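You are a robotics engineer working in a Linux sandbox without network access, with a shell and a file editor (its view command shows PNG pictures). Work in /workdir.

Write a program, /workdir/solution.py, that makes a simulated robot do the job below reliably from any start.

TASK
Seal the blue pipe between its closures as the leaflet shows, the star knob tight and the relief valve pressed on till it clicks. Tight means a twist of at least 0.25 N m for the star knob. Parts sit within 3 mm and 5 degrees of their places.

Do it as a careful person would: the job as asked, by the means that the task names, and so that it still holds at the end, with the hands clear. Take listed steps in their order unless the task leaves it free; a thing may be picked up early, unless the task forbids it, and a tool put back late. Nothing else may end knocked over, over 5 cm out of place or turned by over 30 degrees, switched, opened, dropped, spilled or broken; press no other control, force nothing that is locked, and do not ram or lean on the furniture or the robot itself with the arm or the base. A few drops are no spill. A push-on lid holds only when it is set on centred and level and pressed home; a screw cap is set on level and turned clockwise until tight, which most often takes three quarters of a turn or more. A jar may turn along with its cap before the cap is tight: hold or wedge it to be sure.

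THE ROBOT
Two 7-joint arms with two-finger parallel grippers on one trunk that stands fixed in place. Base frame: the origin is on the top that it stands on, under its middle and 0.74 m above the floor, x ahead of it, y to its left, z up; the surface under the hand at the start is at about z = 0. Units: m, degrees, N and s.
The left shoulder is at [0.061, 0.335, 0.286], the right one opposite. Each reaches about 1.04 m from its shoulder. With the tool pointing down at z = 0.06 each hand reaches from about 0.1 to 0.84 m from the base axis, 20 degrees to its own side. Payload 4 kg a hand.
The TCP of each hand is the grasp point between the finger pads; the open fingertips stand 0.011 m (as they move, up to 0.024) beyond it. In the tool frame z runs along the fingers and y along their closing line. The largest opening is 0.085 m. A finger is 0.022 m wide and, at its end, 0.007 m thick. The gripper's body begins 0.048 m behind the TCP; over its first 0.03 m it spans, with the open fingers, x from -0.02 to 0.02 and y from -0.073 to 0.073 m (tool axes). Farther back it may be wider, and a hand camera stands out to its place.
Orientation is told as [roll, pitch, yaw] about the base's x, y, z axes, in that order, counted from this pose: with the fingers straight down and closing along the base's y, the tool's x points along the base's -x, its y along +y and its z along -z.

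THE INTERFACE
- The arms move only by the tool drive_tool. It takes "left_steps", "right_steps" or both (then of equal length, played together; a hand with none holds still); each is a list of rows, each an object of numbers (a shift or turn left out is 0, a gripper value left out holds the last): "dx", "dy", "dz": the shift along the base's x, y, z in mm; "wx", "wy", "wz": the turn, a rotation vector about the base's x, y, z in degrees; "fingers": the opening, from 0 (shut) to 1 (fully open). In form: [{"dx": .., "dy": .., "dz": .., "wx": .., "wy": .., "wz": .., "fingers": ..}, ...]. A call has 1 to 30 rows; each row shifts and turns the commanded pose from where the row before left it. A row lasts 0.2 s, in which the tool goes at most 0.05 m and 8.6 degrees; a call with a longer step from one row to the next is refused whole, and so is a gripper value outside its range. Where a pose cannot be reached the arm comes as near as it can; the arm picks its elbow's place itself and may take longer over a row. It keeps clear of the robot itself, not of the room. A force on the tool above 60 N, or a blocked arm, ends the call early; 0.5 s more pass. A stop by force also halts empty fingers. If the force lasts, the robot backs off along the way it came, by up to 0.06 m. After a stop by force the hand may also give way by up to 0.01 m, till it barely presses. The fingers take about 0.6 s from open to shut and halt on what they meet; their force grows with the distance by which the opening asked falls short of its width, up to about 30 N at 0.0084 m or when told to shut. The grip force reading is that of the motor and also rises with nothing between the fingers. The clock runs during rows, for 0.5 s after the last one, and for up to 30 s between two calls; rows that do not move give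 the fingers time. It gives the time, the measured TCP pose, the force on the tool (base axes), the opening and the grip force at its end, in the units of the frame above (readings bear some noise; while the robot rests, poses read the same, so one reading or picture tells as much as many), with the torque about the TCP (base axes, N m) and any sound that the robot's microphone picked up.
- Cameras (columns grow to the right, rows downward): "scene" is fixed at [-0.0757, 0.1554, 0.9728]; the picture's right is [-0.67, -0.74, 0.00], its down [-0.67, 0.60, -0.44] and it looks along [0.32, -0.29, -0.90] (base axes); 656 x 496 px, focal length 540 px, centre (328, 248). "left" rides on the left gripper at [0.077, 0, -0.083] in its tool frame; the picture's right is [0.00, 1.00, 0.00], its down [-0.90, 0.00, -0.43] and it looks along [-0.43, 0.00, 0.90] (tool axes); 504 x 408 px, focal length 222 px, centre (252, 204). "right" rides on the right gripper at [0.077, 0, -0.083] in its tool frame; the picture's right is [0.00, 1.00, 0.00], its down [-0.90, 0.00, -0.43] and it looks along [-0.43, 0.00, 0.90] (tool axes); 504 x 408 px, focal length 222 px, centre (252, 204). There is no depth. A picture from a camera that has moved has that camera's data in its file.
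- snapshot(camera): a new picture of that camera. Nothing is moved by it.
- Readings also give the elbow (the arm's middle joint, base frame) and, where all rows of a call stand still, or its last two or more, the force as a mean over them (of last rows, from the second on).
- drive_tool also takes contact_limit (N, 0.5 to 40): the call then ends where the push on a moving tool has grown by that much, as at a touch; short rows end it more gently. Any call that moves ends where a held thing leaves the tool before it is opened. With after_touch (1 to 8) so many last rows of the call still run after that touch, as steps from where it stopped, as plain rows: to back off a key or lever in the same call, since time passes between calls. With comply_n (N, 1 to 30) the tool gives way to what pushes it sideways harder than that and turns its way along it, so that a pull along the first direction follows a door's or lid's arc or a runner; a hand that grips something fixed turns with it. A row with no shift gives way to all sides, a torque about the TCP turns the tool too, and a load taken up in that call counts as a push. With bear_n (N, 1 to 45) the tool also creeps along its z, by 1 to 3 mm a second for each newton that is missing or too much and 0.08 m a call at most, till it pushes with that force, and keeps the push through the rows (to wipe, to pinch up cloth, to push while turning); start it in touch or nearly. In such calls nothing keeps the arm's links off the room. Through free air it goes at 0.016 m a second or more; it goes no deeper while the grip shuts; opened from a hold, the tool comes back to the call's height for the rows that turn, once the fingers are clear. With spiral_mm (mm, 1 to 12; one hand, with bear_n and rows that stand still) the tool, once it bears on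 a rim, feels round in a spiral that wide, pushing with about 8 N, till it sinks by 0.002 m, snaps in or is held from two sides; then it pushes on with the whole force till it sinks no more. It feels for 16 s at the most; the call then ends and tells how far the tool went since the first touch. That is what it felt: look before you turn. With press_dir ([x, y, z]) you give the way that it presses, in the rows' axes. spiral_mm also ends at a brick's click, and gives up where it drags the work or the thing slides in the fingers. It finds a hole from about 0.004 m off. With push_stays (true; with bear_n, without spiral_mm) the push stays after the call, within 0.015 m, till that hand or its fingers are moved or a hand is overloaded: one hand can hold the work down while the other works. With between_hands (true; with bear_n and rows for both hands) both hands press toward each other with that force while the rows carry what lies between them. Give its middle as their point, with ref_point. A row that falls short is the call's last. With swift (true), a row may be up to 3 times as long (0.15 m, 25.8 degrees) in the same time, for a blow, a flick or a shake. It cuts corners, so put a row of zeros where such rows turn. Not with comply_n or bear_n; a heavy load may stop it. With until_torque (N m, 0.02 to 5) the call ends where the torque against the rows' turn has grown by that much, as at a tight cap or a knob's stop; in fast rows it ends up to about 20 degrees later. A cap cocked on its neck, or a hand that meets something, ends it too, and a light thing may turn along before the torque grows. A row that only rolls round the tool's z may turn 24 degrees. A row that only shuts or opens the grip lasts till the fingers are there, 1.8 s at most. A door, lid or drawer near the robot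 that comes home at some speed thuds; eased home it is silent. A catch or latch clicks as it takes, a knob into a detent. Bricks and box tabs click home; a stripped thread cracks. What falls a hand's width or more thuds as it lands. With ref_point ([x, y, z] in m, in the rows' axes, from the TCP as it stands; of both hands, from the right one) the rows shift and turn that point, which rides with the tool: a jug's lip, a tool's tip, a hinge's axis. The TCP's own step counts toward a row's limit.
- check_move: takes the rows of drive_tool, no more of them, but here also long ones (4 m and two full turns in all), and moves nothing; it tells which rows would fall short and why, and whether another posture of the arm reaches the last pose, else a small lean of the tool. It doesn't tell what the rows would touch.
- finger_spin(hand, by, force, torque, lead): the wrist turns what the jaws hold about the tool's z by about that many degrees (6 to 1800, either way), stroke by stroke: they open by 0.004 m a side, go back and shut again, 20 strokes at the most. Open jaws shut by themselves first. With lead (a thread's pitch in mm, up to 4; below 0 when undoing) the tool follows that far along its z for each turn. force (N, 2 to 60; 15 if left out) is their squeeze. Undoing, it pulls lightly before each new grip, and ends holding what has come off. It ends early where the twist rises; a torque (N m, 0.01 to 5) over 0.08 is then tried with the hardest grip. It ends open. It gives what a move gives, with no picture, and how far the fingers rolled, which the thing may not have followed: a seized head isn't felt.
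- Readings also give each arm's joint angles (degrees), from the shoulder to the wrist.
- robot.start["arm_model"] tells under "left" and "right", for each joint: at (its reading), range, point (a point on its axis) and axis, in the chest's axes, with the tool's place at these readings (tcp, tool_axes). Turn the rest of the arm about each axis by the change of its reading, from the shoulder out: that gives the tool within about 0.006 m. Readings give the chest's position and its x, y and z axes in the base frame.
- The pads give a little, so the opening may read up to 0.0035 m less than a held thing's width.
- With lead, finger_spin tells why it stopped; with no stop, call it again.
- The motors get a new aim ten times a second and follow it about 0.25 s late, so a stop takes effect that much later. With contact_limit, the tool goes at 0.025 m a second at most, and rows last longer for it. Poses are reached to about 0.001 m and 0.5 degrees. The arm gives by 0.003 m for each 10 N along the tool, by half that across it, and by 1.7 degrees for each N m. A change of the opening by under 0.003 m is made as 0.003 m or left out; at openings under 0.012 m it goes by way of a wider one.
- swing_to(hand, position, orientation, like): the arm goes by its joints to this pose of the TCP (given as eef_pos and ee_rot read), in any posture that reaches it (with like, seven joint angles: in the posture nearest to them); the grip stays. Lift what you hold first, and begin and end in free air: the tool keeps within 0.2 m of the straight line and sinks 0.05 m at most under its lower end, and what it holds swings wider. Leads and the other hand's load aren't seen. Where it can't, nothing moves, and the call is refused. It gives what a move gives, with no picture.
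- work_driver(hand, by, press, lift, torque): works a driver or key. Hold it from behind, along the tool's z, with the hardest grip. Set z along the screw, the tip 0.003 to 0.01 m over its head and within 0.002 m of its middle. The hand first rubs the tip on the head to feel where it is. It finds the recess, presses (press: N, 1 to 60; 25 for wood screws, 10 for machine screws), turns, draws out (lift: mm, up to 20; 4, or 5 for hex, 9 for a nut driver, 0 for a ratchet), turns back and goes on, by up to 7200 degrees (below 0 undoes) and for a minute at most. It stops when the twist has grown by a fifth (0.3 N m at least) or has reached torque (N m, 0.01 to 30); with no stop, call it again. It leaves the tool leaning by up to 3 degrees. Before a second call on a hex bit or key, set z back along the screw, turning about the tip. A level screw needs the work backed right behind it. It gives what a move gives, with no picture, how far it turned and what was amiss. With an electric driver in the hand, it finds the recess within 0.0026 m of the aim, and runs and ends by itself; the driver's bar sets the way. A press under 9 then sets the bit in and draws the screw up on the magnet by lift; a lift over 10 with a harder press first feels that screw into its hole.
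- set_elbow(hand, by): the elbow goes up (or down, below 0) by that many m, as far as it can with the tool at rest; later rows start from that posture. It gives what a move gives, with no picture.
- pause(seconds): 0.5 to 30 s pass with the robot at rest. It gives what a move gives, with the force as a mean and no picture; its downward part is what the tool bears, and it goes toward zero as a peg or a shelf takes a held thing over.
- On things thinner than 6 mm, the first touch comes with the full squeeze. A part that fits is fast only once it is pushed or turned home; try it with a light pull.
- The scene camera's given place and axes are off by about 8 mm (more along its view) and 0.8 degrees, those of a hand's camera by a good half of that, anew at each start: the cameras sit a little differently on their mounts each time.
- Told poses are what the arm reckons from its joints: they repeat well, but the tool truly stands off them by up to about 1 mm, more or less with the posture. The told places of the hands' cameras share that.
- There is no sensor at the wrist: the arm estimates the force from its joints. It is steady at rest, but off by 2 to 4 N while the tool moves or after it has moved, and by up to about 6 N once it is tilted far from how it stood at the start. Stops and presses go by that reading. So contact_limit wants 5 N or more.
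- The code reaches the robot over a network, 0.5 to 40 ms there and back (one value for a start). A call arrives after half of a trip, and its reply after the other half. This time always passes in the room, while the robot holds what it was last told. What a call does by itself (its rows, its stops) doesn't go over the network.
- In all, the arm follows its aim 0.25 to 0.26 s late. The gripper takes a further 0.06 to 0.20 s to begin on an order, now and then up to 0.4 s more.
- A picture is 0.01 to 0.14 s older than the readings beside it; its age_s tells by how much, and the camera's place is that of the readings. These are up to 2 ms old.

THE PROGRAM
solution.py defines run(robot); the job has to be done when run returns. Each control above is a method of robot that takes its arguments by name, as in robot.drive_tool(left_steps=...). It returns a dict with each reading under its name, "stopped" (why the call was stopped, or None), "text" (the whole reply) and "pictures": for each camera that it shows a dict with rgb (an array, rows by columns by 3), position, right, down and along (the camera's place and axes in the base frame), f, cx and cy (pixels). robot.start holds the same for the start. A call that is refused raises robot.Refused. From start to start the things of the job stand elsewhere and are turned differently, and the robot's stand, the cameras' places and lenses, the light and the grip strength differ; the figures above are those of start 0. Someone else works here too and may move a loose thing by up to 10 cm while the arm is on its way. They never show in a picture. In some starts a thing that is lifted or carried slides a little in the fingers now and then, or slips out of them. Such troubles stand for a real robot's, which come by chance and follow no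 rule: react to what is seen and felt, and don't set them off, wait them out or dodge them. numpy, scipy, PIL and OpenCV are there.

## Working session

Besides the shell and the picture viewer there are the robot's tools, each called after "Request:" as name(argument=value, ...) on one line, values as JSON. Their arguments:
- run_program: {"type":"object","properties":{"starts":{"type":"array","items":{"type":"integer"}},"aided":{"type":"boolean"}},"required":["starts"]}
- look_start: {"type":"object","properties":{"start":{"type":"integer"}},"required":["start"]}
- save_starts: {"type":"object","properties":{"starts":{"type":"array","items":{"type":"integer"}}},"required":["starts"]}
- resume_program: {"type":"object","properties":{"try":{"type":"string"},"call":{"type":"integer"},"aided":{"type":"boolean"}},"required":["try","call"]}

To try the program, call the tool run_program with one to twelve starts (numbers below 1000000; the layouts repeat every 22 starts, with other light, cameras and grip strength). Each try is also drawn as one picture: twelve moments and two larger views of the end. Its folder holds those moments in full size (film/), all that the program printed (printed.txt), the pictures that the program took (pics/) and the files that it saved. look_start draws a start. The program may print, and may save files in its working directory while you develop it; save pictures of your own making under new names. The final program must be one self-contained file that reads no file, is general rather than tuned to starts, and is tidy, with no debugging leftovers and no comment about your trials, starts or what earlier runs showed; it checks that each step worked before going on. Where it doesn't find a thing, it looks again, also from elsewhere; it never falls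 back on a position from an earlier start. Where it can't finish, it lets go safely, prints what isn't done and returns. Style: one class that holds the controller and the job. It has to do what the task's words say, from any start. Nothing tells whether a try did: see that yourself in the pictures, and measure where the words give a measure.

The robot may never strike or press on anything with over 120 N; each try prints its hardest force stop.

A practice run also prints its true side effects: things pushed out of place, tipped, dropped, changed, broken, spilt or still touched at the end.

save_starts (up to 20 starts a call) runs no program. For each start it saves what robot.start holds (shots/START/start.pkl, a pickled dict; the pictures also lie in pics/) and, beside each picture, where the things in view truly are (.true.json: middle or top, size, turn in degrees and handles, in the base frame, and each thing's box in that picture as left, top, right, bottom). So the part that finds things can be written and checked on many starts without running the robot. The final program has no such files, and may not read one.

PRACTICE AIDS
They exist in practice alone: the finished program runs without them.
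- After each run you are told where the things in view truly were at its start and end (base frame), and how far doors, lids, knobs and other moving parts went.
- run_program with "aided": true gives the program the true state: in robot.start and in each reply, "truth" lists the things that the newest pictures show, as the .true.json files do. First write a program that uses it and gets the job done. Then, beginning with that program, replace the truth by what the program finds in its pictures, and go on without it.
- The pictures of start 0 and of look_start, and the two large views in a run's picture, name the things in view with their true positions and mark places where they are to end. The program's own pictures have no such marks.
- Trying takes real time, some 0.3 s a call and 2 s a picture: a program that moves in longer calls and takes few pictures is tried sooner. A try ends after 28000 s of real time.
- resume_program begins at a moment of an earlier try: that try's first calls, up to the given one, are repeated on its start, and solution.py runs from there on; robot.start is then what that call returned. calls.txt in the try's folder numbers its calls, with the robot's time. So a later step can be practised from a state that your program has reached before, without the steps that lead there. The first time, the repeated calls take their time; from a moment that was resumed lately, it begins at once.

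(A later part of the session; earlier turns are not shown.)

```bash
cd /workdir; cat src/b_robot.py src/d_move.py
```

```text
class PipeTestJob:
    """Controls both arms and does the job."""

    def __init__(self, robot):
        self.robot, self.state = robot, robot.start
        self.random = np.random.default_rng(0)
        self.arms = {hand: self.read_arm(hand) for hand in HANDS}
        self.mounts = {hand: Bag(pictures=[]) for hand in HANDS}
        self.feet = np.array([UP, *(arm.shoulder for arm in self.arms.values())]) * FLAT
        self.landmarks = self.feet  # Points that are known to be on the bench.
        self.plate = self.leaflet = self.wall = self.held = self.hold = None
        self.loose, self.seated, self.fallen, self.viewpoints, self.nudged_from = [], [], [], [], []
        self.dead_ends = {hand: [] for hand in HANDS}
        self.failures, self.clicked = 0, False
        centres, radii = (np.concatenate(both) for both in zip(*map(self.body_of, HANDS)))
        ways = turned(np.arange(0, 360, 30))[:, :, 0]
        extents = (centres @ ways.T + radii[:, None]).max(0).clip(0.3) + 0.04
        self.first_room = wedge(Bag(centre=0, turn=np.eye(3)), np.c_[ways, extents])
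        self.search_around = (self.position("left") + self.position("right")) / 4

    # Readings and kinematics

    def position(self, hand):
        return np.array(self.state[hand + "_eef_pos"])

    def rotation(self, hand):
        roll, pitch, yaw = self.state[hand + "_ee_rot"]
        return pointing(yaw, pitch, roll)

    def joints(self, hand):
        return np.radians(self.state[hand + "_joint angles"])

    def width(self, hand):
        return self.state[hand + "_grip_width"]

    def grip_force(self, hand):
        return self.state[hand + "_grip_force"]

    def upward_force(self, hand):
        return self.state[hand + "_contact_force"][2]

    def read_arm(self, hand):
        """The arm's model in the base frame."""
        model, chest = self.state["arm_model"][hand], np.array(self.state["chest position"])
        arm = Bag(at=np.radians(model["at"]), points=model["point"] + chest, axes=unit(np.array(model["axis"])),
                  tcp=model["tcp"] + chest, tool=Rotation.from_matrix(np.transpose(model["tool_axes"])).as_matrix())
        arm.low, arm.high = np.radians(model["range"]).T
        arm.cross = np.cross(np.eye(3), arm.axes[:, None])
        tcp, tool, points, axes = (x[0] for x in self.forward(arm, np.zeros((1, 7))))
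        arm.shoulder = np.append(points[0, :2], points[1, 2])
        arm.lengths = np.diff([*points[1::2, 2], tcp[2]])
        arm.signs, arm.upright = np.sign(axes.sum(1)), tool
        return arm

    @staticmethod
    def forward(arm, joints):
        """TCP, tool axes, joint points and joint axes for each row of joint angles."""
        turn, shift = np.tile(np.eye(3), (len(joints), 1, 1)), np.zeros((len(joints), 3))
        points, axes = [], []
        for i, angle in enumerate((joints - arm.at).T[:, :, None, None]):
            points.append(turn @ arm.points[i] + shift)
            axes.append(turn @ arm.axes[i])
            cross = arm.cross[i]
            turn = turn @ (np.eye(3) + np.sin(angle) * cross + (1 - np.cos(angle)) * (cross @ cross))
            shift = points[-1] - turn @ arm.points[i]
        return turn @ arm.tcp + shift, turn @ arm.tool, np.stack(points, 1), np.stack(axes, 1)

    def converge(self, arm, joints, position, rotation, rounds):
        """The nearest joint angles that reach the poses, and the room left to the limits (below 0: not reached)."""
        for step in range(rounds + 1):
            tcp, tool, points, axes = self.forward(arm, joints)
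            error = np.hstack([position - tcp, np.cross(tool, rotation, axis=-2).sum(-1) / 2])
            if step < rounds:
                rates = np.concatenate([np.cross(axes, tcp[:, None] - points), axes], 2)
                normal = rates.transpose(0, 2, 1) @ rates + 2e-5 * np.eye(6)
                joints = joints + np.clip((rates @ np.linalg.solve(normal, error[..., None]))[..., 0], -0.3, 0.3)
        room = np.minimum(joints - arm.low, arm.high - joints).min(1)
        return joints, np.where(np.linalg.norm(error, axis=1) < 1e-3, room, -1.0)

    def postures(self, arm, position, rotation, swivels=(0, -25, 25)):
        """Elbow-up solutions for the poses, and the index of the pose that each belongs to."""
        def euler(matrix, flip):
            sign = np.where(flip, -1.0, 1.0)
            return [np.arctan2(sign * matrix[:, 1, 2], sign * matrix[:, 0, 2]),
                    sign * np.arccos(np.clip(matrix[:, 2, 2], -1, 1)),
                    np.arctan2(sign * matrix[:, 2, 1], -sign * matrix[:, 2, 0])]

        upper, fore, hand = arm.lengths
        index, swivel, flip = (x.ravel() for x in np.meshgrid(np.arange(len(position)), np.radians(swivels), [0, 1]))
        reach = position[index] - hand * rotation[index, :, 2] - arm.shoulder
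        span, along = np.linalg.norm(reach, axis=1, keepdims=True), unit(reach)
        cosine = np.clip((upper ** 2 + span ** 2 - fore ** 2) / (2 * upper * span), -1, 1)
        above = unit(UP - along * along[:, 2:])
        outward = np.cos(swivel)[:, None] * above + np.sin(swivel)[:, None] * np.cross(along, above)
        first = cosine * along + np.sqrt(1 - cosine ** 2) * outward
        second, hinge = unit(reach - upper * first), np.cross(outward, along)
        shoulder, elbow = (np.stack([np.cross(hinge, link), hinge, link], 2) for link in (first, second))
        wrist = elbow.transpose(0, 2, 1) @ rotation[index] @ arm.upright.T
        bend = np.arccos(np.clip((first * second).sum(1), -1, 1))
        joints = arm.signs * np.stack([*euler(shoulder, shoulder[:, 2, 0] > 0), bend, *euler(wrist, flip)], 1)
        near = (bend > 0.3) & (np.abs(joints[:, 4]) < 2.4) & np.all((joints > arm.low) & (joints < arm.high), 1)
        index = index[near]
        joints, room = self.converge(arm, joints[near], position[index], rotation[index], 3)
        return joints[room > 0.06], index[room > 0.06]

    def track(self, arm, joints, shift):
        """The joint angles along a straight shift of the tool, and the least room to the limits on the way."""
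        position, rotation = self.forward(arm, joints)[:2]
        count = int(np.linalg.norm(shift, axis=-1).max(initial=0) / 0.025) + 1
        path, room = [joints], np.ones(len(joints))
        for step in range(1, count + 1):
            joints, left = self.converge(arm, joints, position + shift * step / count, rotation, 2)
            smooth = (np.abs(joints - path[-1]).max(1) < 0.35) & (joints[:, 3] > 0.3)
            room = np.minimum(room, np.where(smooth, left, -1))
            path.append(joints)
        return np.stack(path, 1), room

    def balls(self, hand, joints, width):
        """Balls that fill the upper arm (7), the forearm (7), the hand (24), its pads (14) and what it holds."""
        tcp, tool, points, _ = self.forward(self.arms[hand], joints)
        local = np.vstack(hand_balls(width)[::-1])
        if self.held and self.held.hand == hand:
            kind = self.held.kind
            along = np.linspace(-1, 1, 5)[:, None] * max(kind.length / 2 - kind.radius / 2, 0)
            local = np.vstack([local, np.c_[self.held.centre + along * self.held.turn[:, 2], [kind.radius] * 5]])
        share = np.linspace(0, 1, 8)[:-1, None]
        shoulder, elbow, wrist = (points[:, i, None] for i in (1, 3, 5))
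        centres = np.concatenate([elbow + share * (shoulder - elbow), wrist + (1 - share) * (elbow - wrist),
                                  tcp[:, None] + local[:, :3] @ tool.transpose(0, 2, 1)], 1)
        return centres, np.concatenate([np.full(7, 0.055), [0.06], np.full(6, 0.046), local[:, 3]])

    # Clearance

    def fixtures(self):
        """What rises above the loose things. Until the leaflet is found, only the arms' first room counts as free."""
        if not self.leaflet:
            return [lambda points: -self.first_room(points), lambda points: points[..., 2] - 0.23]
        leaflet = wedge(self.leaflet, LEAFLET_FACES)
        return [lambda points: leaflet(points) - self.leaflet.error, self.from_wall]

    def depth(self, points):
        """How far in front of the wall's line the points are."""
        return (self.wall.centre - points) @ self.wall.turn[:, 1]

    def along_wall(self, points, values):
        """For each point, the value that belongs to its stretch of the wall."""
        return np.interp((points - self.wall.centre) @ self.wall.turn[:, 0], STRIP_STOPS, values)

    def from_wall(self, points):
        """The distance from the wall, whose line may be 4 degrees off unless the bench was seen right up to it."""
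        limits = np.maximum(self.wall.bare_to, -0.01 - 0.07 * np.abs(STRIP_STOPS))
        return self.depth(points) + self.along_wall(points, limits)

    def strip(self):
        """The distance from those stretches of the strip along the wall that have not been seen bare."""
        whole, cluttered = wedge(self.wall, STRIP_FACES), STRIP_STOPS[self.wall.bare_to < -0.05]
        aside = np.abs(STRIP_STOPS[:, None] - cluttered).min(1)
        return lambda points: np.maximum(whole(points), self.along_wall(points, aside))

    def surroundings(self, thing=None):
        """What the hand may meet low over the bench, apart from the thing that it goes for, and with which balls."""
        obstacles = [(lambda points: points[..., 2], WITHOUT_PADS)]
        obstacles += [(bulk(other, min(other.error, 0.01)), WITH_PADS) for other in self.loose if other is not thing]
        obstacles += [(drum(peg.centre, UP, PIN.radius + min(peg.error, 0.01), PIN.length), WITH_PADS)
                      for peg in self.loose if peg.kind is PEG]
        if self.wall:
            obstacles.append((self.strip() if thing else wedge(self.wall, STRIP_FACES), WITHOUT_PADS))
        if self.plate:
            balls, beside = WITH_PADS if thing else WITHOUT_PADS, thing and not on_plate(self.plate, thing.centre)
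            obstacles.append((wedge(self.plate, PLATE_FACES), WITH_PADS if beside else WITHOUT_PADS))
            obstacles += [(drum(self.on_post(post, 0), UP, post.radius, 2 * post.top), balls) for post in (ROD, NIPPLE)]
            obstacles += [(drum(self.place(step).centre, UP, step.kind.radius, step.kind.length), balls)
                          for step in self.seated]
        return obstacles

    def gaps(self, hand, joints, width, obstacles, both_arms=True):
        """For each row of joint angles, the least gap to each obstacle, each fixture and each part of the robot.

        Without both arms, the other one counts only as far as it cannot make way.
        """
        centres, radii = self.balls(hand, joints, width)
        gaps = [distance(centres[:, which]) - radii[which] for distance, which in obstacles]
        gaps += [distance(centres) - radii for distance in self.fixtures()]
        gaps += [from_segment(centres, start, end) - radii - radius - 0.007 for start, end, radius in TRUNK]
        gaps += [from_segment(centres[:, 9:], arm.shoulder * FLAT, arm.shoulder) - radii[9:] - 0.059
                 for arm in self.arms.values()]
        gaps.append(from_segment(centres[:, 13:], self.arms[hand].shoulder, centres[:, :1]) - radii[13:] - 0.055)
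        other = self.body_of(OTHER[hand]) if both_arms else (self.arms[OTHER[hand]].shoulder + [0.06 * UP], 0.06)
        gaps.append(self.apart(centres, radii, *other) - 0.025)
        return np.stack([gap.min(1) for gap in gaps], 1)

    def body_of(self, hand):
        centres, radii = self.balls(hand, self.joints(hand)[None], self.width(hand))
        return centres[0], radii

    @staticmethod
    def apart(centres, radii, others, sizes):
        """The gap from each ball to the nearest of the others."""
        squares = (centres ** 2).sum(-1)[..., None] + (others ** 2).sum(-1) - 2 * centres @ others.T
        return (np.sqrt(np.maximum(squares, 0)) - sizes).min(-1) - radii

    def airway(self, hand, joints, both_arms=True):
        """The gaps for an arm that has to stay above everything loose."""
        clutter = (lambda points: points[..., 2] - CLUTTER, slice(7, None))
        return self.gaps(hand, joints, self.width(hand), [clutter], both_arms)

    # Moving

    def lose(self, kind, where):
        """Notes that a part has fallen, and where to search for it first."""
        self.held, self.search_around = None, where
        self.fallen.append(kind)

    def call(self, control, **arguments):
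        """Runs a control and tells whether it was stopped. A part that has left the hand is a setback."""
        self.state = getattr(self.robot, control)(**arguments)
        self.clicked |= any(sound in self.state["text"] for sound in ("snap", "click"))
        held = self.held
        if held and (self.width(held.hand) < held.width - 0.008 or self.grip_force(held.hand) < 0.25 * held.force):
            self.lose(held.kind, self.position(held.hand))
            raise Setback("the %s slipped out of the hand" % held.kind.name)
        return bool(self.state["stopped"])

    def drive(self, hand, position, rotation=None, stride=0.03, **options):
        """Moves the tool on a straight line, and tells whether it was stopped."""
        shift, turn = position - self.position(hand), np.zeros(3)
        if rotation is not None:
            turn = Rotation.from_matrix(rotation @ self.rotation(hand).T).as_rotvec(degrees=True)
        count = min(30, int(max(np.linalg.norm(shift) / stride, np.linalg.norm(turn) / 6)) + 1)
        row = dict(zip(("dx", "dy", "dz", "wx", "wy", "wz"), (np.append(1000 * shift, turn) / count).tolist()))
        return self.call("drive_tool", **{hand + "_steps": [row] * count}, **options)

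    def settle(self, hand, position, rotation):
        """Corrects the tool's pose until it is within a millimetre."""
        for _ in range(3):
            twist = Rotation.from_matrix(rotation @ self.rotation(hand).T).magnitude()
            if np.linalg.norm(position - self.position(hand)) + 0.05 * twist < 0.001:
                return
            if self.drive(hand, position, rotation):
                raise Setback(self.state["stopped"])
        if np.linalg.norm(position - self.position(hand)) > 0.003:
            raise Setback("the %s hand does not get to its place" % hand)

    def grip(self, hand, width):
        self.call("drive_tool", **{hand + "_steps": [{"fingers": min(width / FULL_OPENING, 1.0)}]})

    def clearance(self, hand, joints, shift, width, obstacles, both_arms=True):
        """The least gap on a straight shift of the tool from these joint angles, or -1 if the arm cannot make it."""
        path, room = self.track(self.arms[hand], joints[None], shift)
        return self.gaps(hand, path[0, 1:], width, obstacles, both_arms).min() if room[0] > 0.01 else -1

    def dead_end(self, hand, reason):
        """A setback after which the arm shuns its present posture."""
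        self.dead_ends[hand].append(self.joints(hand))
        return Setback(reason)

    def check_way(self, hand, position, width, obstacles):
        """Makes sure that the arm can shift the tool straight to this place."""
        if self.clearance(hand, self.joints(hand), position - self.position(hand), width, obstacles) < 0:
            raise self.dead_end(hand, "something is in the way of the %s hand" % hand)

    def rise(self, hand):
        """Lifts the hand and its load straight up until they are above everything loose."""
        centres, radii = self.body_of(hand)
        lack = CRUISE - (centres[14:, 2] - radii[14:]).min()
        if lack > 0.004:
            self.drive(hand, self.position(hand) + lack * UP, stride=0.02)

    def route(self, hand, goal):
        """Joint angles to go through on the way to the goal, from two random trees that grow toward each other.

        A gap may be as narrow as at one of the ends; a gap to the room has to widen on the way from there.
        """
        arm, start = self.arms[hand], self.joints(hand)
        ends = np.array([start, goal])
        at_ends = self.airway(hand, ends)
        growth = 0.04 * (np.arange(at_ends.shape[1]) <= len(self.fixtures()))

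        def free_share(one, other):
            shares = np.linspace(0, 1, int(np.abs(other - one) @ LEVERS / 0.02) + 2)
            joints = one + shares[:, None] * (other - one)
            away = np.abs(joints[:, None] - ends) @ LEVERS
            needed = np.minimum(0.025, (at_ends - 0.004 + growth * away[..., None]).min(1))
            blocked = np.any(self.airway(hand, joints) < needed, 1)
            return shares[max(blocked.argmax() - 2, 0)] if blocked.any() else 1.0

        def grow(tree, target):
            parent = min(tree, key=lambda path: np.abs(path[-1] - target) @ LEVERS)
            share = free_share(parent[-1], target)
            if share > 0:
                tree.append(parent + [parent[-1] + share * (target - parent[-1])])
            return share

        if free_share(start, goal) == 1:
            return [start, goal]
        trees = [[start]], [[goal]]
        for attempt in range(400):
            spread = np.array([0.7, 0.4, 0.5, 0.5, 0.5, 0.5, 0.8]) * min(0.4 + attempt / 60, 1.6)
            target = start + self.random.random() * (goal - start) + spread * self.random.normal(size=7)
            target = np.clip(target, arm.low + 0.1, arm.high - 0.1)
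            target[3] = max(target[3], 0.5)
            if grow(trees[attempt % 2], target) and grow(trees[1 - attempt % 2], trees[attempt % 2][-1][-1]) == 1:
                break
        else:
            raise NoWay("there is no free way for the %s arm" % hand)
        path = trees[0][-1] + trees[1][-1][-2::-1]
        for _ in range(30):
            i, j = sorted(self.random.choice(len(path) - 1, 2, replace=False))
            cut = [path[k] + self.random.random() * (path[k + 1] - path[k]) for k in (i, j)]
            if free_share(*cut) == 1:
                path = path[:i + 1] + cut + path[j + 1:]
        kept = [0]
        while kept[-1] < len(path) - 1:
            kept.append(next(k for k in range(len(path) - 1, kept[-1], -1)
                             if k == kept[-1] + 1 or free_share(path[kept[-1]], path[k]) == 1))
        return [path[k] for k in kept]

    def swing(self, hand, start, goal):
        """Goes from one posture to the next, in pieces short enough for the arm to accept."""
        tcp, tool = self.forward(self.arms[hand], np.linspace(start, goal, 9))[:2]
        span, sag = np.abs(goal - start).max(), tcp[[0, -1], 2].min() - tcp[:, 2].min()
        if span < 1.6 and sag < 0.02 and from_segment(tcp, tcp[0], tcp[-1]).max() < 0.08:
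            angles = Rotation.from_matrix(tool[-1] @ FINGERS_DOWN).as_euler("xyz", degrees=True)
            try:
                if self.call("swing_to", hand=hand, position=tcp[-1].tolist(), orientation=angles.tolist(),
                             like=np.degrees(goal).tolist()):
                    raise Setback(self.state["stopped"])
                return
            except self.robot.Refused as refusal:
                if span < 0.3:
                    raise NoWay(str(refusal)) from refusal
        self.swing(hand, start, (start + goal) / 2)
        self.swing(hand, (start + goal) / 2, goal)

    def travel(self, hand, goal):
        """Takes the arm to these joint angles, above everything loose."""
        self.rise(hand)
        try:
            path = self.route(hand, goal)
            for start, end in zip(path, path[1:]):
                self.swing(hand, start, end)
        except NoWay:
            self.dead_ends[hand].append(goal)
            raise

    def make_way(self, hand, centres, radii):
        """Takes an arm away from these balls, if it is near them."""
        def gap(joints):
            return self.apart(*self.balls(hand, joints, self.width(hand)), centres, radii).min(1)

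        now = self.joints(hand)
        if gap(now[None])[0] > 0.08:
            return
        grid = np.meshgrid(np.arange(-150, 151, 15), [-15, 0, 20], [25, 45, 70, 95])
        turn, lean, bend = (np.radians(angles).ravel() for angles in grid)
        joints = np.stack([turn, lean, 0 * turn, bend, 0 * turn, np.minimum(np.pi - lean - bend, 1.7),
                           np.full(len(turn), np.clip(now[6], -2.8, 2.8))], 1)
        gaps = self.airway(hand, joints)
        joints = joints[(gaps[:, :-1].min(1) > 0.025) & (gaps[:, -1] > min(self.airway(hand, now[None])[0, -1], 0.025))]
        if len(joints):
            self.travel(hand, joints[(np.abs(joints - now) @ LEVERS - 20 * np.minimum(gap(joints), 0.14)).argmin()])

    def clear_way(self, hand, joints, width, sight=()):
        """Takes the other arm away from these postures and from points that the camera has to see through."""
        centres, radii = self.balls(hand, joints, width)
        self.make_way(OTHER[hand], np.vstack([*centres, *sight]), np.append(np.tile(radii, len(joints)),
                                                                            np.zeros(len(sight))))

    # Searching

    def look_at(self, target, distance):
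        """Looks at a spot with whichever hand gets there most easily, from a place not used before."""
        yaws, tilts = np.meshgrid(np.arange(0, 360, 20) + 20 * self.random.random(), (-15, 0, 15, 30, 45))
        rotations, options = pointing(yaws.ravel(), tilts.ravel()), []
        for hand, mount in self.mounts.items():
            eyes = target - distance * rotations @ mount.axes[2]
            joints, index = self.postures(self.arms[hand], eyes - rotations @ mount.origin, rotations)
            if len(joints):
                eyes, gaps = eyes[index], self.airway(hand, joints)
                centres, radii = self.balls(hand, joints, self.width(hand))
                hidden = (from_segment(centres[:, :14], eyes[:, None], target) - radii[:14]).min(1) < 0.03
                costs = np.abs(joints - self.joints(hand)) @ LEVERS + (gaps[:, -1] < 0.02) + 2 * hidden
                costs += 3 * bool(self.held and self.held.hand == hand) + 4 * (1 - unit(eyes - target)[:, 2])
                for earlier in self.viewpoints[-6:]:
                    costs += 2 * np.exp(-((eyes - earlier) ** 2).sum(1) / (0.3 * distance) ** 2)
                options += [Bag(cost=costs[i], hand=hand, joints=joints[i], eye=eyes[i])
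                            for i in np.flatnonzero(gaps[:, :-1].min(1) > 0.025)]
        for best in sorted(options, key=lambda option: option.cost)[:12:6]:
            with suppress(NoWay):
                self.viewpoints.append(best.eye)
                self.clear_way(best.hand, best.joints[None], self.width(best.hand), np.linspace(best.eye, target, 6))
                self.travel(best.hand, best.joints)
                return self.look(best.hand)
        return self.look("scene")

    def survey(self, kinds):
        """Looks about until the leaflet, the plate and the parts of these kinds have all been seen from near."""
        spots = block(np.arange(-800, 801, 50), np.arange(-900, 901, 50), 0)
        unseen = np.exp(-((spots - self.search_around * FLAT) ** 2).sum(1) / 0.35 ** 2) + 0.01
        for attempt in range(18):
            things = [self.leaflet, self.plate]
            for kind in kinds:
                things += (self.believed(kind) + [None] * kind.count)[:self.missing(kind)]
            vague = [thing for thing in things if thing and thing.error > (0.02 if thing is self.leaflet else 0.004)]
            if vague and attempt < 14:
                aim = vague[attempt % len(vague)]
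                self.look_at(aim.centre, 0.5 if aim is self.leaflet else 0.4)
                self.loose = [thing for thing in self.loose if thing is not aim]
                if self.plate is aim and attempt > 2:
                    self.plate = None
            elif all(things):
                return
            else:
                likely = unseen * [self.on_bench(spot) for spot in spots]
                near = np.linalg.norm(spots[:, None] - spots, axis=2) < 0.17
                target = spots[(near @ likely).argmax()]
                view = self.look_at(target, 0.45)
                away = np.linalg.norm(spots - target, axis=1)
                unseen *= np.where(visible(view, spots) & (away < 0.3), 0.1, np.where(away < 0.17, 0.5, 1))
                self.look("scene")
```

```bash
cd /workdir; grep "Setback\|SEAT\|ADOPT\|STEP\|PLAN" runs/049_start105/debug.txt | head -40; echo; for r in 046_start105 047_start105 048_start105; do echo $r; grep "Setback\|PLAN" runs/$r/debug.txt | head -12; done; sed -n 250,356p runs/049_start105/debug.txt | grep -v "^         " | cut -c1-220
```

```text
STEP lower seal 13.7
  PLAN lower seal [-37.  335.1   8. ] left cost 2.71 pick 0.58 drop 0.36 tilt 45 slant 45 [158.2  54.3 -31.1 128.6  24.2  52.3 -31.9]
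      SEAT lower seal foot 19.6 (rest 20.0, home 20.0) q0.83 s0.54 [0.4 1. ] tilt 1  e[ 0.5  0.8 -0.4]
STEP filler core 78.7
  PLAN filler core [192.  355.8  65. ] right cost 1.68 pick 0.28 drop 0.32 tilt 30 slant 30 [ 66.5  53.5  -0.   62.1 -33.5  57.3 -94.8]
      SEAT filler core foot 19.9 (rest 20.0, home 20.0) q0.66 s0.78 [-0.1  0.1] tilt 0  e[-0.8  0.8 -0.1]
STEP pipe 138.9
  PLAN pipe [122.6 437.9  60. ] left cost 2.30 pick 0.54 drop 0.44 tilt 30 slant 30 [-51.7  21.2   0.1 134.    4.1  54.7   3.5]
      SEAT pipe foot 27.9 (rest 28.0, home 28.0) q0.86 s1.00 [-0.5  0.7] tilt 0  e[ 0.4 -0.  -0.1]
STEP upper seal 199.4
  PLAN upper seal [149.  -45.9   8. ] right cost 1.12 pick 0.32 drop 0.24 tilt 15 slant 15 [ 61.2  35.3   0.  125.4 -20.9  31.6 -27.1]
      SEAT upper seal foot 139.4 (rest 140.0, home 140.0) q0.68 s0.55 [0.  0.5] tilt 0  e[-0.2 -0.1 -0.6]
STEP top closure 242.4
  PLAN top closure [ -13.  -112.8   10. ] left cost 1.71 pick 0.43 drop 0.34 tilt 15 slant 15 [100.1  49.2   0.   89.    1.5  56.7   3.9]
Setback: there is no free way for the left arm
STEP top closure 250.3
  PLAN top closure [ -11.8 -112.9   10. ] left cost 1.85 pick 0.44 drop 0.41 tilt 15 slant 15 [ 82.1  54.1 -31.5  88.2  28.6  61.9 -18.2]
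      SEAT top closure foot 151.9 (rest 152.0, home 152.0) q0.78 s1.00 [ 0.2 -0. ] tilt 0  e[ 0.1  0.2 -0.1]
STEP star knob 311.3
  PLAN star knob [90.4 55.9 11.5] none None
Setback: the star knob is not where it was
STEP star knob 338.3
  PLAN star knob [ 89.1 -24.2  11.5] none None
  PLAN star knob [94.7 27.2 11.5] none None
  PLAN star knob [51.4 56.9 11.5] none None
Setback: no hand gets to the star knob
STEP star knob 469.9
  PLAN star knob [51.2 55.8 11.5] none None
Setback: no hand gets to the star knob
STEP star knob 477.8
  PLAN star knob [50.4 55.7 11.5] none None
Setback: no hand gets to the star knob
STEP star knob 507.3
  PLAN star knob [50.9 56.1 11.5] none None
Setback: no hand gets to the star knob
STEP star knob 528.0
  PLAN star knob [51.1 56.2 11.5] none None
Setback: no hand gets to the star knob
STEP star knob 538.5
  PLAN star knob [49.7 55.7 11.5] none None

046_start105
047_start105
  PLAN lower seal [-38.  335.2   8. ] left cost 2.69 pick 0.57 drop 0.36 tilt 45 slant 45 [158.2  54.3 -31.1 128.4  24.1  52.4 -31.8]
Setback: the seal slipped out of the hand
  PLAN filler core [191.7 355.8  65. ] right cost 1.68 pick 0.29 drop 0.32 tilt 30 slant 30 [ 66.5  53.5  -0.   62.1 -33.5  57.3 -94.8]
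  PLAN pipe [122.5 437.7  60. ] left cost 2.14 pick 0.54 drop 0.44 tilt 30 slant 30 [-51.7  21.2   0.1 134.    4.1  54.7   3.5]
  PLAN upper seal [148.8 -46.1   8. ] right cost 1.11 pick 0.32 drop 0.24 tilt 15 slant 15 [ 61.2  35.3   0.  125.4 -20.9  31.6 -27.1]
  PLAN top closure [ -13.1 -113.1   10. ] left cost 1.70 pick 0.43 drop 0.34 tilt 15 slant 15 [100.1  49.2   0.   88.9   1.5  56.8   3.9]
Setback: there is no free way for the left arm
  PLAN top closure [ -12.2 -112.8   10. ] left cost 2.02 pick 0.65 drop 0.78 tilt 0 slant 0 [ 99.1  41.7  -0.  105.8   0.   32.5  20.9]
  PLAN star knob [89.7 56.  11.5] none None
  PLAN star knob [255.9 281.   11.5] right cost 0.85 pick 0.56 drop 0.11 tilt 0 slant 0 [ 72.1  60.4  -0.   58.3   0.   61.3 -66.3]
  PLAN relief valve [ 254.9 -120.4   11.2] left cost 4.42 pick 0.20 drop 2.11 tilt 25 slant 65 [ 78.3  40.4   0.  120.4  88.4  16.9  50.8]
048_start105
    309.5 l drive 1x{'fingers': 0.75}  -> [198.9 183.1 180. ] [-0.4, -15.0, 150.2] F [-2.4, 1.1, 3.2] w 64.0 0.1 
   LOOK 50 left 0.5s plate q0.82 s0.74 u1.8 [181.2 196.3] yaw143.6 e[ 0.2  0.3 -0.5]
      SEAT top closure foot 151.9 (rest 152.0, home 152.0) q0.78 s1.00 [ 0.2 -0. ] tilt 0  e[ 0.1  0.2 -0.1]
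    311.3 l drive 4x{'dz': 18.66}  -> [198.6 183.3 255.2] [-0.4, -14.9, 150.2] F [-0.9, 1.0, 3.1] w 64.0 0.0 
STEP star knob 311.3
  PLAN star knob [90.4 55.9 11.5] none None
    314.6 l swing_to dev2 -> [331.1 172.8 369.8] [0.2, -0.1, 161.2] F [-1.2, 1.8, 1.5] w 64.0 0.2 
    315.7 r drive 1x{'fingers': 1.0}  -> [ 58.9 -36.1 775.8] [44.6, -31.5, 28.3] F [3.6, -2.2, 0.7] w 85.3 0.1 
    318.0 r swing_to dev4 -> [101.5   8.7 668.9] [36.6, -5.9, 3.2] F [1.2, -0.8, 0.0] w 85.3 0.1 
    322.1 r swing_to dev3 -> [101.1  84.9 466.4] [3.5, 12.5, -62.9] F [2.7, -1.2, 2.1] w 84.8 0.1 
    326.1 r swing_to dev2 -> [ 90.4  56.2 269.8] [0.1, -14.8, -134.0] F [-0.2, 0.4, 1.7] w 84.8 0.1 
   LOOK 51 right 1.0s noplate [(0.0, 0.0)]
    328.5 r drive 4x{'dx': -0.27, 'dy': -0.26, 'dz': -23.75, 'wx': -0.02, 'wy': 0.05, 'wz': -0.13}  -> [ 89.3  53.9 174.3] [-0.1, -15.2, -134.7] F [-0.8, 1.4, 1.3] w 85.3 0.1 
   LOOK 52 right 0.5s noplate [(0.0, 0.0)]
    330.1 r drive 1x{'fingers': 0.64}  -> [ 89.5  54.  174.6] [-0.1, -15.1, -134.7] F [-0.8, 1.6, 1.1] w 54.0 0.0 
    331.2 r drive 3x{'dx': 0.15, 'dy': 0.54, 'dz': -26.6, 'wy': -0.05, 'wz': 0.08}  -> [89.8 56.1 94.8] [-0.1, -15.2, -134.7] F [0.3, -0.6, 2.8] w 54.0 0.0 
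   LOOK 53 right 0.2s noplate [(0.0, 0.0)]
    334.3 r drive 3x{'dy': -0.15, 'dz': -20.0, 'wx': 0.02, 'wy': -0.07, 'wz': 0.08} {'contact_limit': 12} -> [89.5 55.2 34.8] [0.2, -15.1, -134.4] F [0.3, 0.4, 3.9] w 54.0 0.1 
   LOOK 54 right 0.1s noplate [(0.0, 0.0)]
Setback: the star knob is not where it was
    335.4 r drive 1x{'fingers': 0.68}  -> [89.8 55.6 34.8] [0.2, -15.1, -134.4] F [1.5, 0.6, 3.8] w 58.0 0.0 
    338.3 r drive 12x{'dz': 18.47}  -> [ 90.3  55.6 256.8] [0.1, -14.9, -134.4] F [1.4, -1.7, 0.2] w 58.0 0.1 
   LOOK 55 scene 0.4s plate q0.68 s0.91 u26.2 [191.8 198.2] yaw143.2 e[10.8  2.2 -0.5]
STEP star knob 338.3
    340.7 l swing_to dev0 -> [416.5 401.5 337.9] [-2.0, 2.7, -146.7] F [-2.1, -0.3, 2.0] w 64.0 0.0 
    342.6 l swing_to dev1 -> [313.  654.4 310.4] [-4.3, 9.0, -96.0] F [0.0, 1.3, 1.6] w 64.0 0.1 
    344.6 l swing_to dev1 -> [ 42.7 785.4 298. ] [-4.6, 18.3, -46.2] F [-0.1, 1.0, 2.8] w 64.0 0.1 
    347.2 l swing_to dev1 -> [-267.4  704.4  307.4] [0.1, 30.0, 2.9] F [0.7, 2.4, 2.8] w 64.0 0.1 
   LOOK 56 left 0.4s noplate [(0.0, 0.0)]
    352.0 r swing_to dev4 -> [-44.3 118.7 320.7] [-0.1, -0.1, -37.7] F [1.4, -0.9, 2.1] w 58.0 0.1 
   LOOK 57 right 0.5s plate q0.75 s0.84 u3.1 [181.8 195.7] yaw143.4 e[ 0.8 -0.3 -0.5]
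   LOOK 58 scene 0.6s plate q0.69 s0.91 u26.2 [191.8 198.2] yaw143.2 e[10.8  2.2 -0.5]
    356.9 r swing_to dev1 -> [421.8 119.6 339.4] [-0.2, 15.0, -144.8] F [0.6, -2.2, -0.6] w 58.0 0.1 
   LOOK 59 right 0.2s plate q0.71 s0.40 u6.8 [179.5 196.7] yaw144.0 e[-1.5  0.7 -0.5]
   LOOK 60 scene 0.4s plate q0.68 s0.91 u26.2 [191.8 198.2] yaw143.2 e[10.8  2.2 -0.5]
    359.6 r swing_to dev2 -> [132.4  57.5 287. ] [0.1, 0.1, -121.4] F [2.9, 0.3, 1.2] w 58.0 0.0 
   LOOK 61 right 0.5s plate q0.81 s0.72 u2.3 [180.8 195.7] yaw143.6 e[-0.2 -0.3 -0.5]
  PLAN star knob [ 89.1 -24.2  11.5] none None
    368.6 r swing_to dev4 -> [  39.7 -153.4  359.7] [12.0, -11.8, -76.3] F [0.9, -0.8, 0.1] w 58.0 0.1 
    369.8 r swing_to dev3 -> [  -3.7 -187.6  343.1] [10.3, -19.5, -60.1] F [0.6, -1.3, 1.8] w 58.0 0.1 
    372.5 r swing_to dev18 -> [-212.2 -174.5  369.9] [0.1, 0.1, -51.3] F [0.2, -0.1, 2.9] w 58.0 0.1 
    374.5 l drive 1x{'fingers': 0.0}  -> [-267.7  704.   307.7] [0.0, 30.0, 3.3] F [-2.0, 1.9, 2.9] w 0.0 32.9 
    377.5 l swing_to dev1 -> [-42.7 926.3 439.7] [19.3, 45.5, -34.1] F [-1.2, 0.5, 2.7] w 0.0 33.0 
    379.3 l swing_to dev0 -> [303.1 922.6 644. ] [48.4, 67.9, -55.1] F [-0.6, 1.0, 1.5] w 0.0 32.2 
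    381.7 l swing_to dev4 -> [522.3 653.4 878.3] [158.7, 73.1, 11.6] F [0.4, -1.0, -0.1] w 0.0 33.2 
    383.6 l swing_to dev3 -> [ 433.6  307.9 1073. ] [-162.3, 43.4, 11.4] F [1.1, -0.1, -2.1] w 0.0 32.9 
    385.5 l swing_to dev7 -> [508.9  69.7 931.7] [-124.3, 36.0, 18.5] F [0.6, -0.2, 0.4] w 0.0 32.5 
    387.6 l swing_to dev5 -> [ 428.9 -151.3  689.3] [-86.3, 28.7, 11.3] F [2.6, 1.3, 1.2] w 0.0 32.7 
    390.3 l swing_to dev3 -> [ 242.6 -199.   425.6] [-46.4, 29.2, -1.9] F [0.2, 0.1, 2.1] w 0.0 33.2 
    392.2 l swing_to dev3 -> [ 92.8 -59.4 264.2] [-0.2, 34.8, -6.9] F [-1.5, 0.7, 3.1] w 0.0 32.7 
   LOOK 62 left 0.3s plate q0.78 s0.57 u4.4 [180.6 196.5] yaw143.6 e[-0.4  0.5 -0.5]
    394.0 l drive 5x{'dx': 0.03, 'dy': -0.01, 'dz': -27.11, 'wx': 0.04, 'wy': 0.04, 'wz': -0.02}  -> [ 92.8 -59.5 128. ] [0.3, 35.3, -6.8] F [-1.4, 1.8, 2.4] w 0.0 32.3 
   LOOK 63 left 0.3s noplate [(0.76, 0.06)]
    398.8 l drive 4x{'dx': 0.04, 'dy': 0.01, 'dz': -24.84, 'wx': -0.07, 'wy': -0.07, 'wz': 0.02} {'contact_limit': 8} -> [ 93.2 -59.5  28.6] [0.2, 35.2, -6.8] F [0.1, 0.7, 3.4] w 0.0 32.9 
      joints [ 81.6  52.1  28.9 104.2 126.4 -68.9 -12.1]
    404.9 l drive 28x{'dx': 0.24, 'dy': 1.95} {'contact_limit': 10} -> [99.1 -3.4 28.8] [0.2, 35.1, -6.8] F [-1.3, 2.3, 4.5] w 0.0 32.8 
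    406.4 l drive 5x{'dx': -0.26, 'dy': -2.18, 'dz': 2.0}  -> [ 97.2 -14.5  39.6] [0.2, 35.1, -6.9] F [-2.6, 2.3, 2.4] w 0.0 33.3 
    407.3 l drive 2x{'dx': -2.12, 'dy': -22.48, 'dz': 9.53}  -> [ 92.7 -59.9  58.6] [0.4, 35.0, -6.9] F [-1.8, 0.8, 2.8] w 0.0 33.2 
    410.0 l drive 11x{'dz': 18.28}  -> [ 93.1 -59.3 259.9] [0.0, 34.8, -6.7] F [-1.9, 3.1, 2.7] w 0.0 32.8 
    411.5 l drive 1x{'fingers': 1.0}  -> [ 93.1 -59.3 259.6] [0.0, 34.9, -6.7] F [-1.4, 2.7, 3.3] w 84.8 0.1 
   LOOK 64 left 0.5s plate q0.82 s0.48 u5.2 [179.8 195.8] yaw143.3 e[-1.2 -0.2 -0.5]
    415.4 l swing_to dev2 -> [ 292.6 -346.2  374. ] [-49.3, 40.2, 26.8] F [-0.1, 1.2, 1.9] w 84.8 0.0 
    418.1 l swing_to dev2 -> [ 460.9 -321.1  424.8] [-53.5, 55.6, 67.9] F [0.8, -1.4, 1.4] w 84.8 0.1 
    420.5 l swing_to dev1 -> [ 498.5 -186.5  343.8] [-14.6, 50.8, 140.3] F [0.0, -1.1, -0.1] w 84.8 0.1 
    423.4 l swing_to dev3 -> [360.9 -27.  249.7] [-7.7, 4.9, 162.9] F [0.8, -0.1, 2.7] w 84.8 0.2 
    424.9 l swing_to dev3 -> [251.  -27.1 260.3] [-0.1, -14.9, 161.3] F [-0.1, 1.0, 2.2] w 84.8 0.0 
   LOOK 65 left 0.6s plate q0.80 s0.80 u3.3 [180.8 196. ] yaw143.8 e[-0.2 -0.  -0.5]
  PLAN star knob [94.7 27.2 11.5] none None
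    434.5 l swing_to dev4 -> [ 59.1  37.9 598.3] [8.8, 26.2, 109.4] F [-0.6, 0.4, 2.6] w 84.8 0.2 
    435.6 r drive 1x{'fingers': 0.0}  -> [-211.8 -174.3  369.9] [0.1, 0.1, -51.3] F [0.2, -0.2, 2.9] w 0.0 32.6 
    438.4 r swing_to dev5 -> [  33.6 -112.7  299.4] [36.7, -9.1, -30.1] F [1.2, -2.7, -1.6] w 0.0 33.2 
    442.0 r swing_to dev2 -> [ 179.  -217.8  325.1] [22.6, -24.2, -91.9] F [1.5, -2.0, 0.7] w 0.0 32.9 
    443.8 r swing_to dev5 -> [ 186.2 -233.5  330.5] [3.2, -30.7, -94.5] F [-0.8, 0.2, 2.2] w 0.0 33.3 
    447.3 r swing_to dev0 -> [ 164.9 -109.9  288.2] [-26.6, -1.9, -33.3] F [0.7, -1.7, 0.9] w 0.0 32.6 
    450.7 r swing_to dev3 -> [128.9   9.6 263.9] [-0.2, 34.8, 22.3] F [1.8, -1.2, 1.9] w 0.0 33.0 
   LOOK 66 right 0.3s plate q0.69 s0.39 u5.4 [181.5 197.2] yaw143.7 e[ 0.5  1.2 -0.5]
    452.5 r drive 5x{'dx': -0.06, 'dy': 0.03, 'dz': -27.05, 'wx': 0.02, 'wy': 0.05, 'wz': -0.01}  -> [127.5   9.6 128.2] [0.1, 35.3, 22.6] F [-0.6, 0.4, 1.6] w 0.0 33.0 
   LOOK 67 right 0.3s noplate [(0.54, 0.26)]
    457.3 r drive 4x{'dx': 0.29, 'dy': 0.17, 'dz': -24.89, 'wx': 0.01, 'wy': -0.08, 'wz': -0.05} {'contact_limit': 8} -> [128.9  10.5  28.8] [0.1, 35.2, 22.5] F [2.2, 0.5, 1.1] w 0.0 32.4 
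      joints [ 39.4  55.6 -32.8 101.    3.7  55.6 133.6]
    463.4 r drive 28x{'dx': -1.56, 'dy': 1.2} {'contact_limit': 10} -> [84.9 43.9 29.3] [0.2, 35.2, 22.5] F [1.2, -0.2, 0.9] w 0.0 32.8 
    464.9 r drive 5x{'dx': 1.74, 'dy': -1.34, 'dz': 2.0}  -> [93.2 37.8 39. ] [0.2, 35.1, 22.5] F [0.7, 0.5, 1.6] w 0.0 32.7 
    465.9 r drive 2x{'dx': 17.73, 'dy': -13.75, 'dz': 9.83}  -> [128.7   9.8  58.8] [0.4, 35.1, 22.2] F [0.0, 1.4, 3.7] w 0.0 33.1 
    468.6 r drive 11x{'dz': 18.26}  -> [128.7  10.2 260.5] [0.3, 35.0, 22.1] F [0.4, 1.0, 0.5] w 0.0 32.9 
    469.9 r drive 1x{'fingers': 1.0}  -> [128.6  10.3 260.3] [0.3, 35.0, 22.1] F [0.4, 1.0, 0.5] w 85.3 0.0 
   LOOK 68 right 0.2s plate q0.84 s0.23 u9.3 [181.5 196.8] yaw143.7 e[ 0.5  0.8 -0.5]
  PLAN star knob [51.4 56.9 11.5] none None
Setback: no hand gets to the star knobgrep: runs/046_start105/debug.txt: No such file or directory
grep: runs/048_start105/debug.txt: No such file or directory
```

```bash
cd /workdir; cat src/c_see.py; cat dev/lay.py; cat dev/replay.py; cat dev/off.py
```

```text
    # Seeing

    def calibrate(self, hand, view):
        """Finds the hand camera's pose in the tool frame from where the open jaws show in its pictures."""
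        tool, mount = self.rotation(hand), self.mounts[hand]
        told = Bag(**{**vars(view), "origin": (view.origin - self.position(hand)) @ tool, "axes": view.axes @ tool})
        if not mount.pictures:
            mount.origin, mount.axes = told.origin, told.axes
        if self.width(hand) < FULL_OPENING - 0.001 or len(mount.pictures) > 7:
            return
        mount.pictures.append(view.rgb)
        told.rgb = np.mean(mount.pictures, 0)
        points, normals = (x[::2] for x in outline(told, OPEN_JAWS, np.zeros(3), np.eye(3)))
        shifts = block(*[np.arange(-14, 14.1, 1.4)] * 3)
        pixels = project(told, shifts[:, None] + points)
        dark = cv2.GaussianBlur(likeness(told.rgb, "dark"), (0, 0), 1.2)
        drops = (sample(dark, pixels - 1.5 * normals) - sample(dark, pixels + 1.5 * normals)).clip(0, 1).sum(1)
        starts = [shifts[number] for number in np.argsort(-drops)[:5]]
        jaws = max((fit(told, [OPEN_JAWS], start, np.eye(3), [0.01] * 6, reaches=(5, 3, 2, 2))
                    for start in starts), key=lambda found: found.quality * found.shown)
        mount.origin, mount.axes = (told.origin - jaws.centre) @ jaws.turn, told.axes @ jaws.turn

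    def develop(self, camera, picture):
        """A picture with its corrected camera, its colours and the places where the robot stands in the way."""
        view = Bag(origin=np.array(picture["position"]), focal=picture["f"], rgb=balanced(picture["rgb"]), doubt=0.02,
                   axes=np.array([picture["right"], picture["down"], picture["along"]]),
                   middle=np.array([picture["cx"], picture["cy"]]) - 0.5)
        view.like = {colour: likeness(view.rgb, colour) for colour in BLOB_LEVELS}
        view.cover = np.full(view.rgb.shape[:2], np.inf, np.float32)
        if camera in HANDS:
            self.calibrate(camera, view)
            tcp, tool, mount = self.position(camera), self.rotation(camera), self.mounts[camera]
            view.origin, view.axes, view.doubt = tcp + tool @ mount.origin, mount.axes @ tool.T, 0.004
            cover(view, [tcp + piece @ tool.T for piece in hand_pieces(self.width(camera))], 0)
        balls = [(np.add(start, share * np.subtract(end, start)), radius)
                 for start, end, radius in TRUNK for share in np.linspace(0, 1, 16)]
        for hand, arm in self.arms.items():
            centres, radii = self.balls(hand, self.joints(hand)[None], self.width(hand))
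            balls += list(zip(centres[0], radii))[:14 if hand == camera else None]
            balls += [(arm.shoulder * (1, 1, share), 0.05) for share in np.linspace(0, 1, 8)]
        cover(view, [np.maximum(centre + radius * BALL, (-9, -9, 0)) for centre, radius in balls])
        return view

    def look(self, camera, picture=None):
        """Takes a picture and brings what is known of the bench up to date."""
        view = self.develop(camera, picture or self.robot.snapshot(camera=camera)["pictures"][camera])
        self.notice_leaflet(view)
        if self.leaflet:
            cover(view, [self.leaflet.centre + LEAFLET_SHEET @ self.leaflet.turn.T])
            self.notice_wall(view)
        if self.held and self.held.hand == camera:
            self.notice_held(view)
        self.notice_plate(view)
        view.known_plate, view.known_parts, view.fallen = self.plate, self.loose, self.fallen
        self.notice_parts(view)
        if self.wall and self.wall.views == WALL_VIEWS:
            self.notice_strip(view)
        return view

    def notice_leaflet(self, view):
        """Finds the leaflet's stand, which the arms have to keep clear of, by the pattern of its drawings."""
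        if self.leaflet and self.leaflet.error < 0.006:
            return
        found = match(view, LEAFLET_MARKS, self.random)
        if found.score > 4:
            found.error = uncertainty(view, found.centre) + 0.03 / found.score
            if not self.leaflet or found.error < self.leaflet.error:
                self.leaflet = found

    def notice_wall(self, view):
        """Gathers evidence for the line behind the leaflet where the bench top meets the wall's dark rail."""
        if not self.wall:
            yaws, depths = (x.ravel() for x in np.meshgrid(np.arange(-25, 25.1, 1), np.arange(0.18, 0.42, 0.006)))
            turns = self.leaflet.turn @ turned(yaws)
            self.wall = Bag(turns=turns, feet=self.leaflet.centre + depths[:, None] * turns[:, :, 1], views=0,
                            scores=-10 * depths - np.abs(yaws) / 10, bare_to=-np.ones(len(STRIP_STOPS)))
        wall = self.wall
        if wall.views < WALL_VIEWS:
            line = wall.feet[:, None] + np.linspace(-0.9, 0.9, 91)[:, None] * wall.turns[:, None, :, 0]
            for gap in (0.008, 0.022):
                bench, rail = (line + side * gap * wall.turns[:, None, :, 1] for side in (-1, 1))
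                rises = np.diff([sample(view.like["black"], project(view, x)) for x in (bench, rail)], axis=0)[0]
                wall.scores += ((rises - 0.5).clip(0, 1) * visible(view, bench) * visible(view, rail)).sum(1)
            wall.centre, wall.turn = wall.feet[wall.scores.argmax()], wall.turns[wall.scores.argmax()]
            wall.views += 1

    def notice_strip(self, view):
        """Notes how far toward the wall the strip shows nothing but the bench top and loose parts."""
        spots = self.wall.centre + STRIP_ROWS @ self.wall.turn.T
        bare = visible(view, spots) & (likeness(sample(view.rgb, project(view, spots)), "dark") < 0.7)
        for thing in self.loose:
            bare |= bulk(thing)(spots) < 0.02
        reached = np.where(bare.cumprod(1), STRIP_ROWS[..., 1], -1).max(1) - view.doubt
        self.wall.bare_to = np.maximum(self.wall.bare_to, minimum_filter1d(reached, 9, mode="constant", cval=-1))

    def rig_pieces(self):
        """Convex pieces of the rod and of the parts that are already in their places."""
        pieces = [self.plate.centre + lathe((5, 20), (5, 187), x=1000 * ROD.x, sides=8) @ self.plate.turn.T]
        for step in self.seated:
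            place = self.place(step)
            pieces.append(place.centre + 1.04 * step.kind.corners @ place.turn.T)
        return pieces

    def notice_plate(self, view):
        """Follows the base plate by its edges, holes, nipple and rod, or finds it anew by its marks."""
        stacked = max([PLATE_TOP] + [step.foot + step.kind.length for step in self.seated if step.post is ROD])
        rod = body(None, lathe((4, min(1000 * stacked + 6, 183)), (4, 184), (3, 187), x=1000 * ROD.x))
        bodies, guesses = PLATE_BODIES + [NIPPLE_BODY, rod], []
        if self.plate:
            cover(view, self.rig_pieces())
            if np.linalg.norm(view.origin - self.on_post(ROD, ROD.top)) < 0.08:  # Too near to be found in the picture.
                bodies.remove(rod)
            guesses.append(fit(view, bodies, self.plate.centre, self.plate.turn, [0.005, 0.005, 0, 0, 0, 0.05]))
        marked = None if guesses and guesses[0].quality > 0.45 else match(view, PLATE_MARKS, self.random)
        if marked and marked.score > 1.4:
            found = fit(view, bodies, marked.centre, marked.turn, [0.01, 0.01, 0, 0, 0, 0.1])
            well_known = self.plate and self.plate.error < 0.005
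            if not well_known or found.quality > 0.5 and np.linalg.norm(found.centre - self.plate.centre) < 0.15:
                guesses.append(found)
        best = max(guesses, key=lambda guess: guess.quality * guess.shown ** 0.5, default=None)
        if best and best.quality * best.shown ** 0.5 > 0.36:
            best.error = uncertainty(view, best.centre) / best.shown
            if best.quality < 0.55 and not (self.plate and best is guesses[0]):
                best.error += 0.005
            if self.supersedes(best, self.plate):
                self.plate = averaged(best, self.plate)

    @staticmethod
    def supersedes(new, old):
        """Whether a new sighting is about as exact as the old one, or shows that the thing was moved."""
        if not old or new.error < max(1.3 * old.error, 0.002):
            return True
        return np.linalg.norm(new.centre - old.centre) > 2 * new.error

    def on_bench(self, point, fallen=False):
        """Whether a loose part can be there. Only one that fell can be on the base plate."""
        if min(np.linalg.norm((point - arm.shoulder) * FLAT) for arm in self.arms.values()) > 0.85:
            return False
        if self.wall and not 0.02 < self.depth(point) < 0.95:
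            return False
        if on_plate(self.plate, point):
            return fallen and np.linalg.norm(point - self.on_post(NIPPLE, point[2])) > 0.015
        return True

    def missing(self, kind):
        """How many parts of this kind must still be somewhere on the bench."""
        return kind.count - sum(step.kind is kind for step in self.seated) - bool(self.held and self.held.kind is kind)

    def notice_parts(self, view):
        """Recognises the coloured patches, and follows or forgets the parts that no patch accounts for."""
        found, free = [], ~np.isfinite(view.cover)
        for colour in BLOB_LEVELS:
            kinds = [kind for kind in PARTS if kind.colour == colour and self.missing(kind)]
            for blob in blobs(view, colour, free) if kinds else ():
                middle = centroid(blob).tolist()
                if not any(cv2.pointPolygonTest(thing.blob, middle, False) > 0 for thing in found
                           if thing.kind.colour == colour or thing.kind is PIPE):
                    thing = recognise(view, blob, kinds)
                    if thing and thing.credit > 0.5 and self.on_bench(thing.centre, thing.kind in self.fallen):
                        thing.blob = blob
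                        found.append(thing)
        cover(view, [thing.centre + thing.kind.corners @ thing.turn.T for thing in found if thing.kind.alike])
        kept = []
        for old in self.loose:
            new = next((thing for thing in found if same_spot(old, thing)), None)
            if not new:
                new = measure(view, old)
                new.lead = old.lead
                if new.credit < (0.28 if old.kind in self.fallen and new.shown > 0.9 else 0.4):
                    if new.quality > 0.3 or new.shown < 0.7 or new.error > max(2 * old.error, 0.008):
                        kept.append(old)
                    continue
                found.append(new)
            if not self.supersedes(new, old):
                found = [old if thing is new else thing for thing in found]
        self.loose = []
        for thing in sorted(found + kept, key=lambda thing: 10 * thing.error - thing.credit):
            thing.in_sight = thing in found
            if self.missing(thing.kind) and not any(same_spot(thing, other) for other in self.loose):
                self.loose.append(thing)

    def believed(self, kind):
        """The most credible sightings of a kind of part, no more than there can be."""
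        return [thing for thing in self.loose if thing.kind is kind][:self.missing(kind)]
from off import *
g=build('a_head','b_robot','c_see','d_move','e_job'); globals().update({k:v for k,v in g.items() if k[0]!='_'})
def revive(x):
    if isinstance(x,tuple) and len(x)==2 and isinstance(x[0],str):
        return PARTS[x[1]] if x[0]=='KIND' else Bag(**{k:revive(v) for k,v in x[1].items()})
    if isinstance(x,list): return [revive(v) for v in x]
    if isinstance(x,dict): return {k:revive(v) for k,v in x.items()}
    return x
def layouts():
    D={}
    for k in (0,1): D.update(pickle.load(open('/workdir/dev/lay%d.pkl'%k,'rb')))
    for n in sorted(D):
        s=D[n]; L=pickle.load(open(s['run']+'/log.pkl','rb')); job=PipeTestJob(Fake(L['start'])); job.state=s['state']
        for k in('plate','leaflet','wall','loose','mounts'): setattr(job,k,revive(s[k]))
        job.landmarks=np.vstack([job.feet, *(t.centre * FLAT for t in job.loose if t.error < 0.005)])
        yield n,job
from off import *
def replay(run,upto=None,g=None):
    L=pickle.load(open(run+'/log.pkl','rb')); fs=sorted(glob.glob(run+'/pics/*.png'))
    fs=[run+'/pics/000_%s.png'%c for c in('scene','left','right')]+[f for f in fs if '/000_' not in f]
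    assert len(fs)==len(L['log']),(len(fs),len(L['log']))
    job=g['PipeTestJob'](Fake(L['start'])); Bag=g['Bag']
    for e,f in zip(L['log'],fs):
        e['file']=f; e['pic']['rgb']=cv2.imread(f)[...,::-1].copy(); job.state=e['state']; job.seated=g['STEPS'][:e['seated']]
        h=e['held']
        job.held=h and Bag(hand=h['hand'],centre=h['centre'],turn=h['turn'],step=g['STEPS'][e['seated']],kind=g['STEPS'][e['seated']].kind,width=job.width(h['hand']))
        if h: job.loose=[t for t in job.loose if not(t.kind is job.held.kind and np.linalg.norm((t.centre-job.position(h['hand']))[:2])<.04)]
        v=job.look(e['cam'],e['pic'])
        yield job,e,v
        if e['n']==upto: return
import sys,pickle,glob,numpy as np,cv2,time
sys.path.insert(0,'/workdir/dev')
from data import RUNS,load
def build(*names):
    g={}; src=''.join(open('/workdir/src/%s.py'%n).read() for n in names); open('/tmp/built.py','w').write(src); exec(compile(src,'/tmp/built.py','exec'),g); return g
class Fake:
    class Refused(Exception): pass
    def __init__(s,start): s.start=start
np.set_printoptions(precision=2,suppress=True,linewidth=200)
NAMES={'seal':'pipe seal','filler core':'filler core','pipe':'test pipe','top closure':'top closure','star knob':'star knob','relief valve':'relief valve'}
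```

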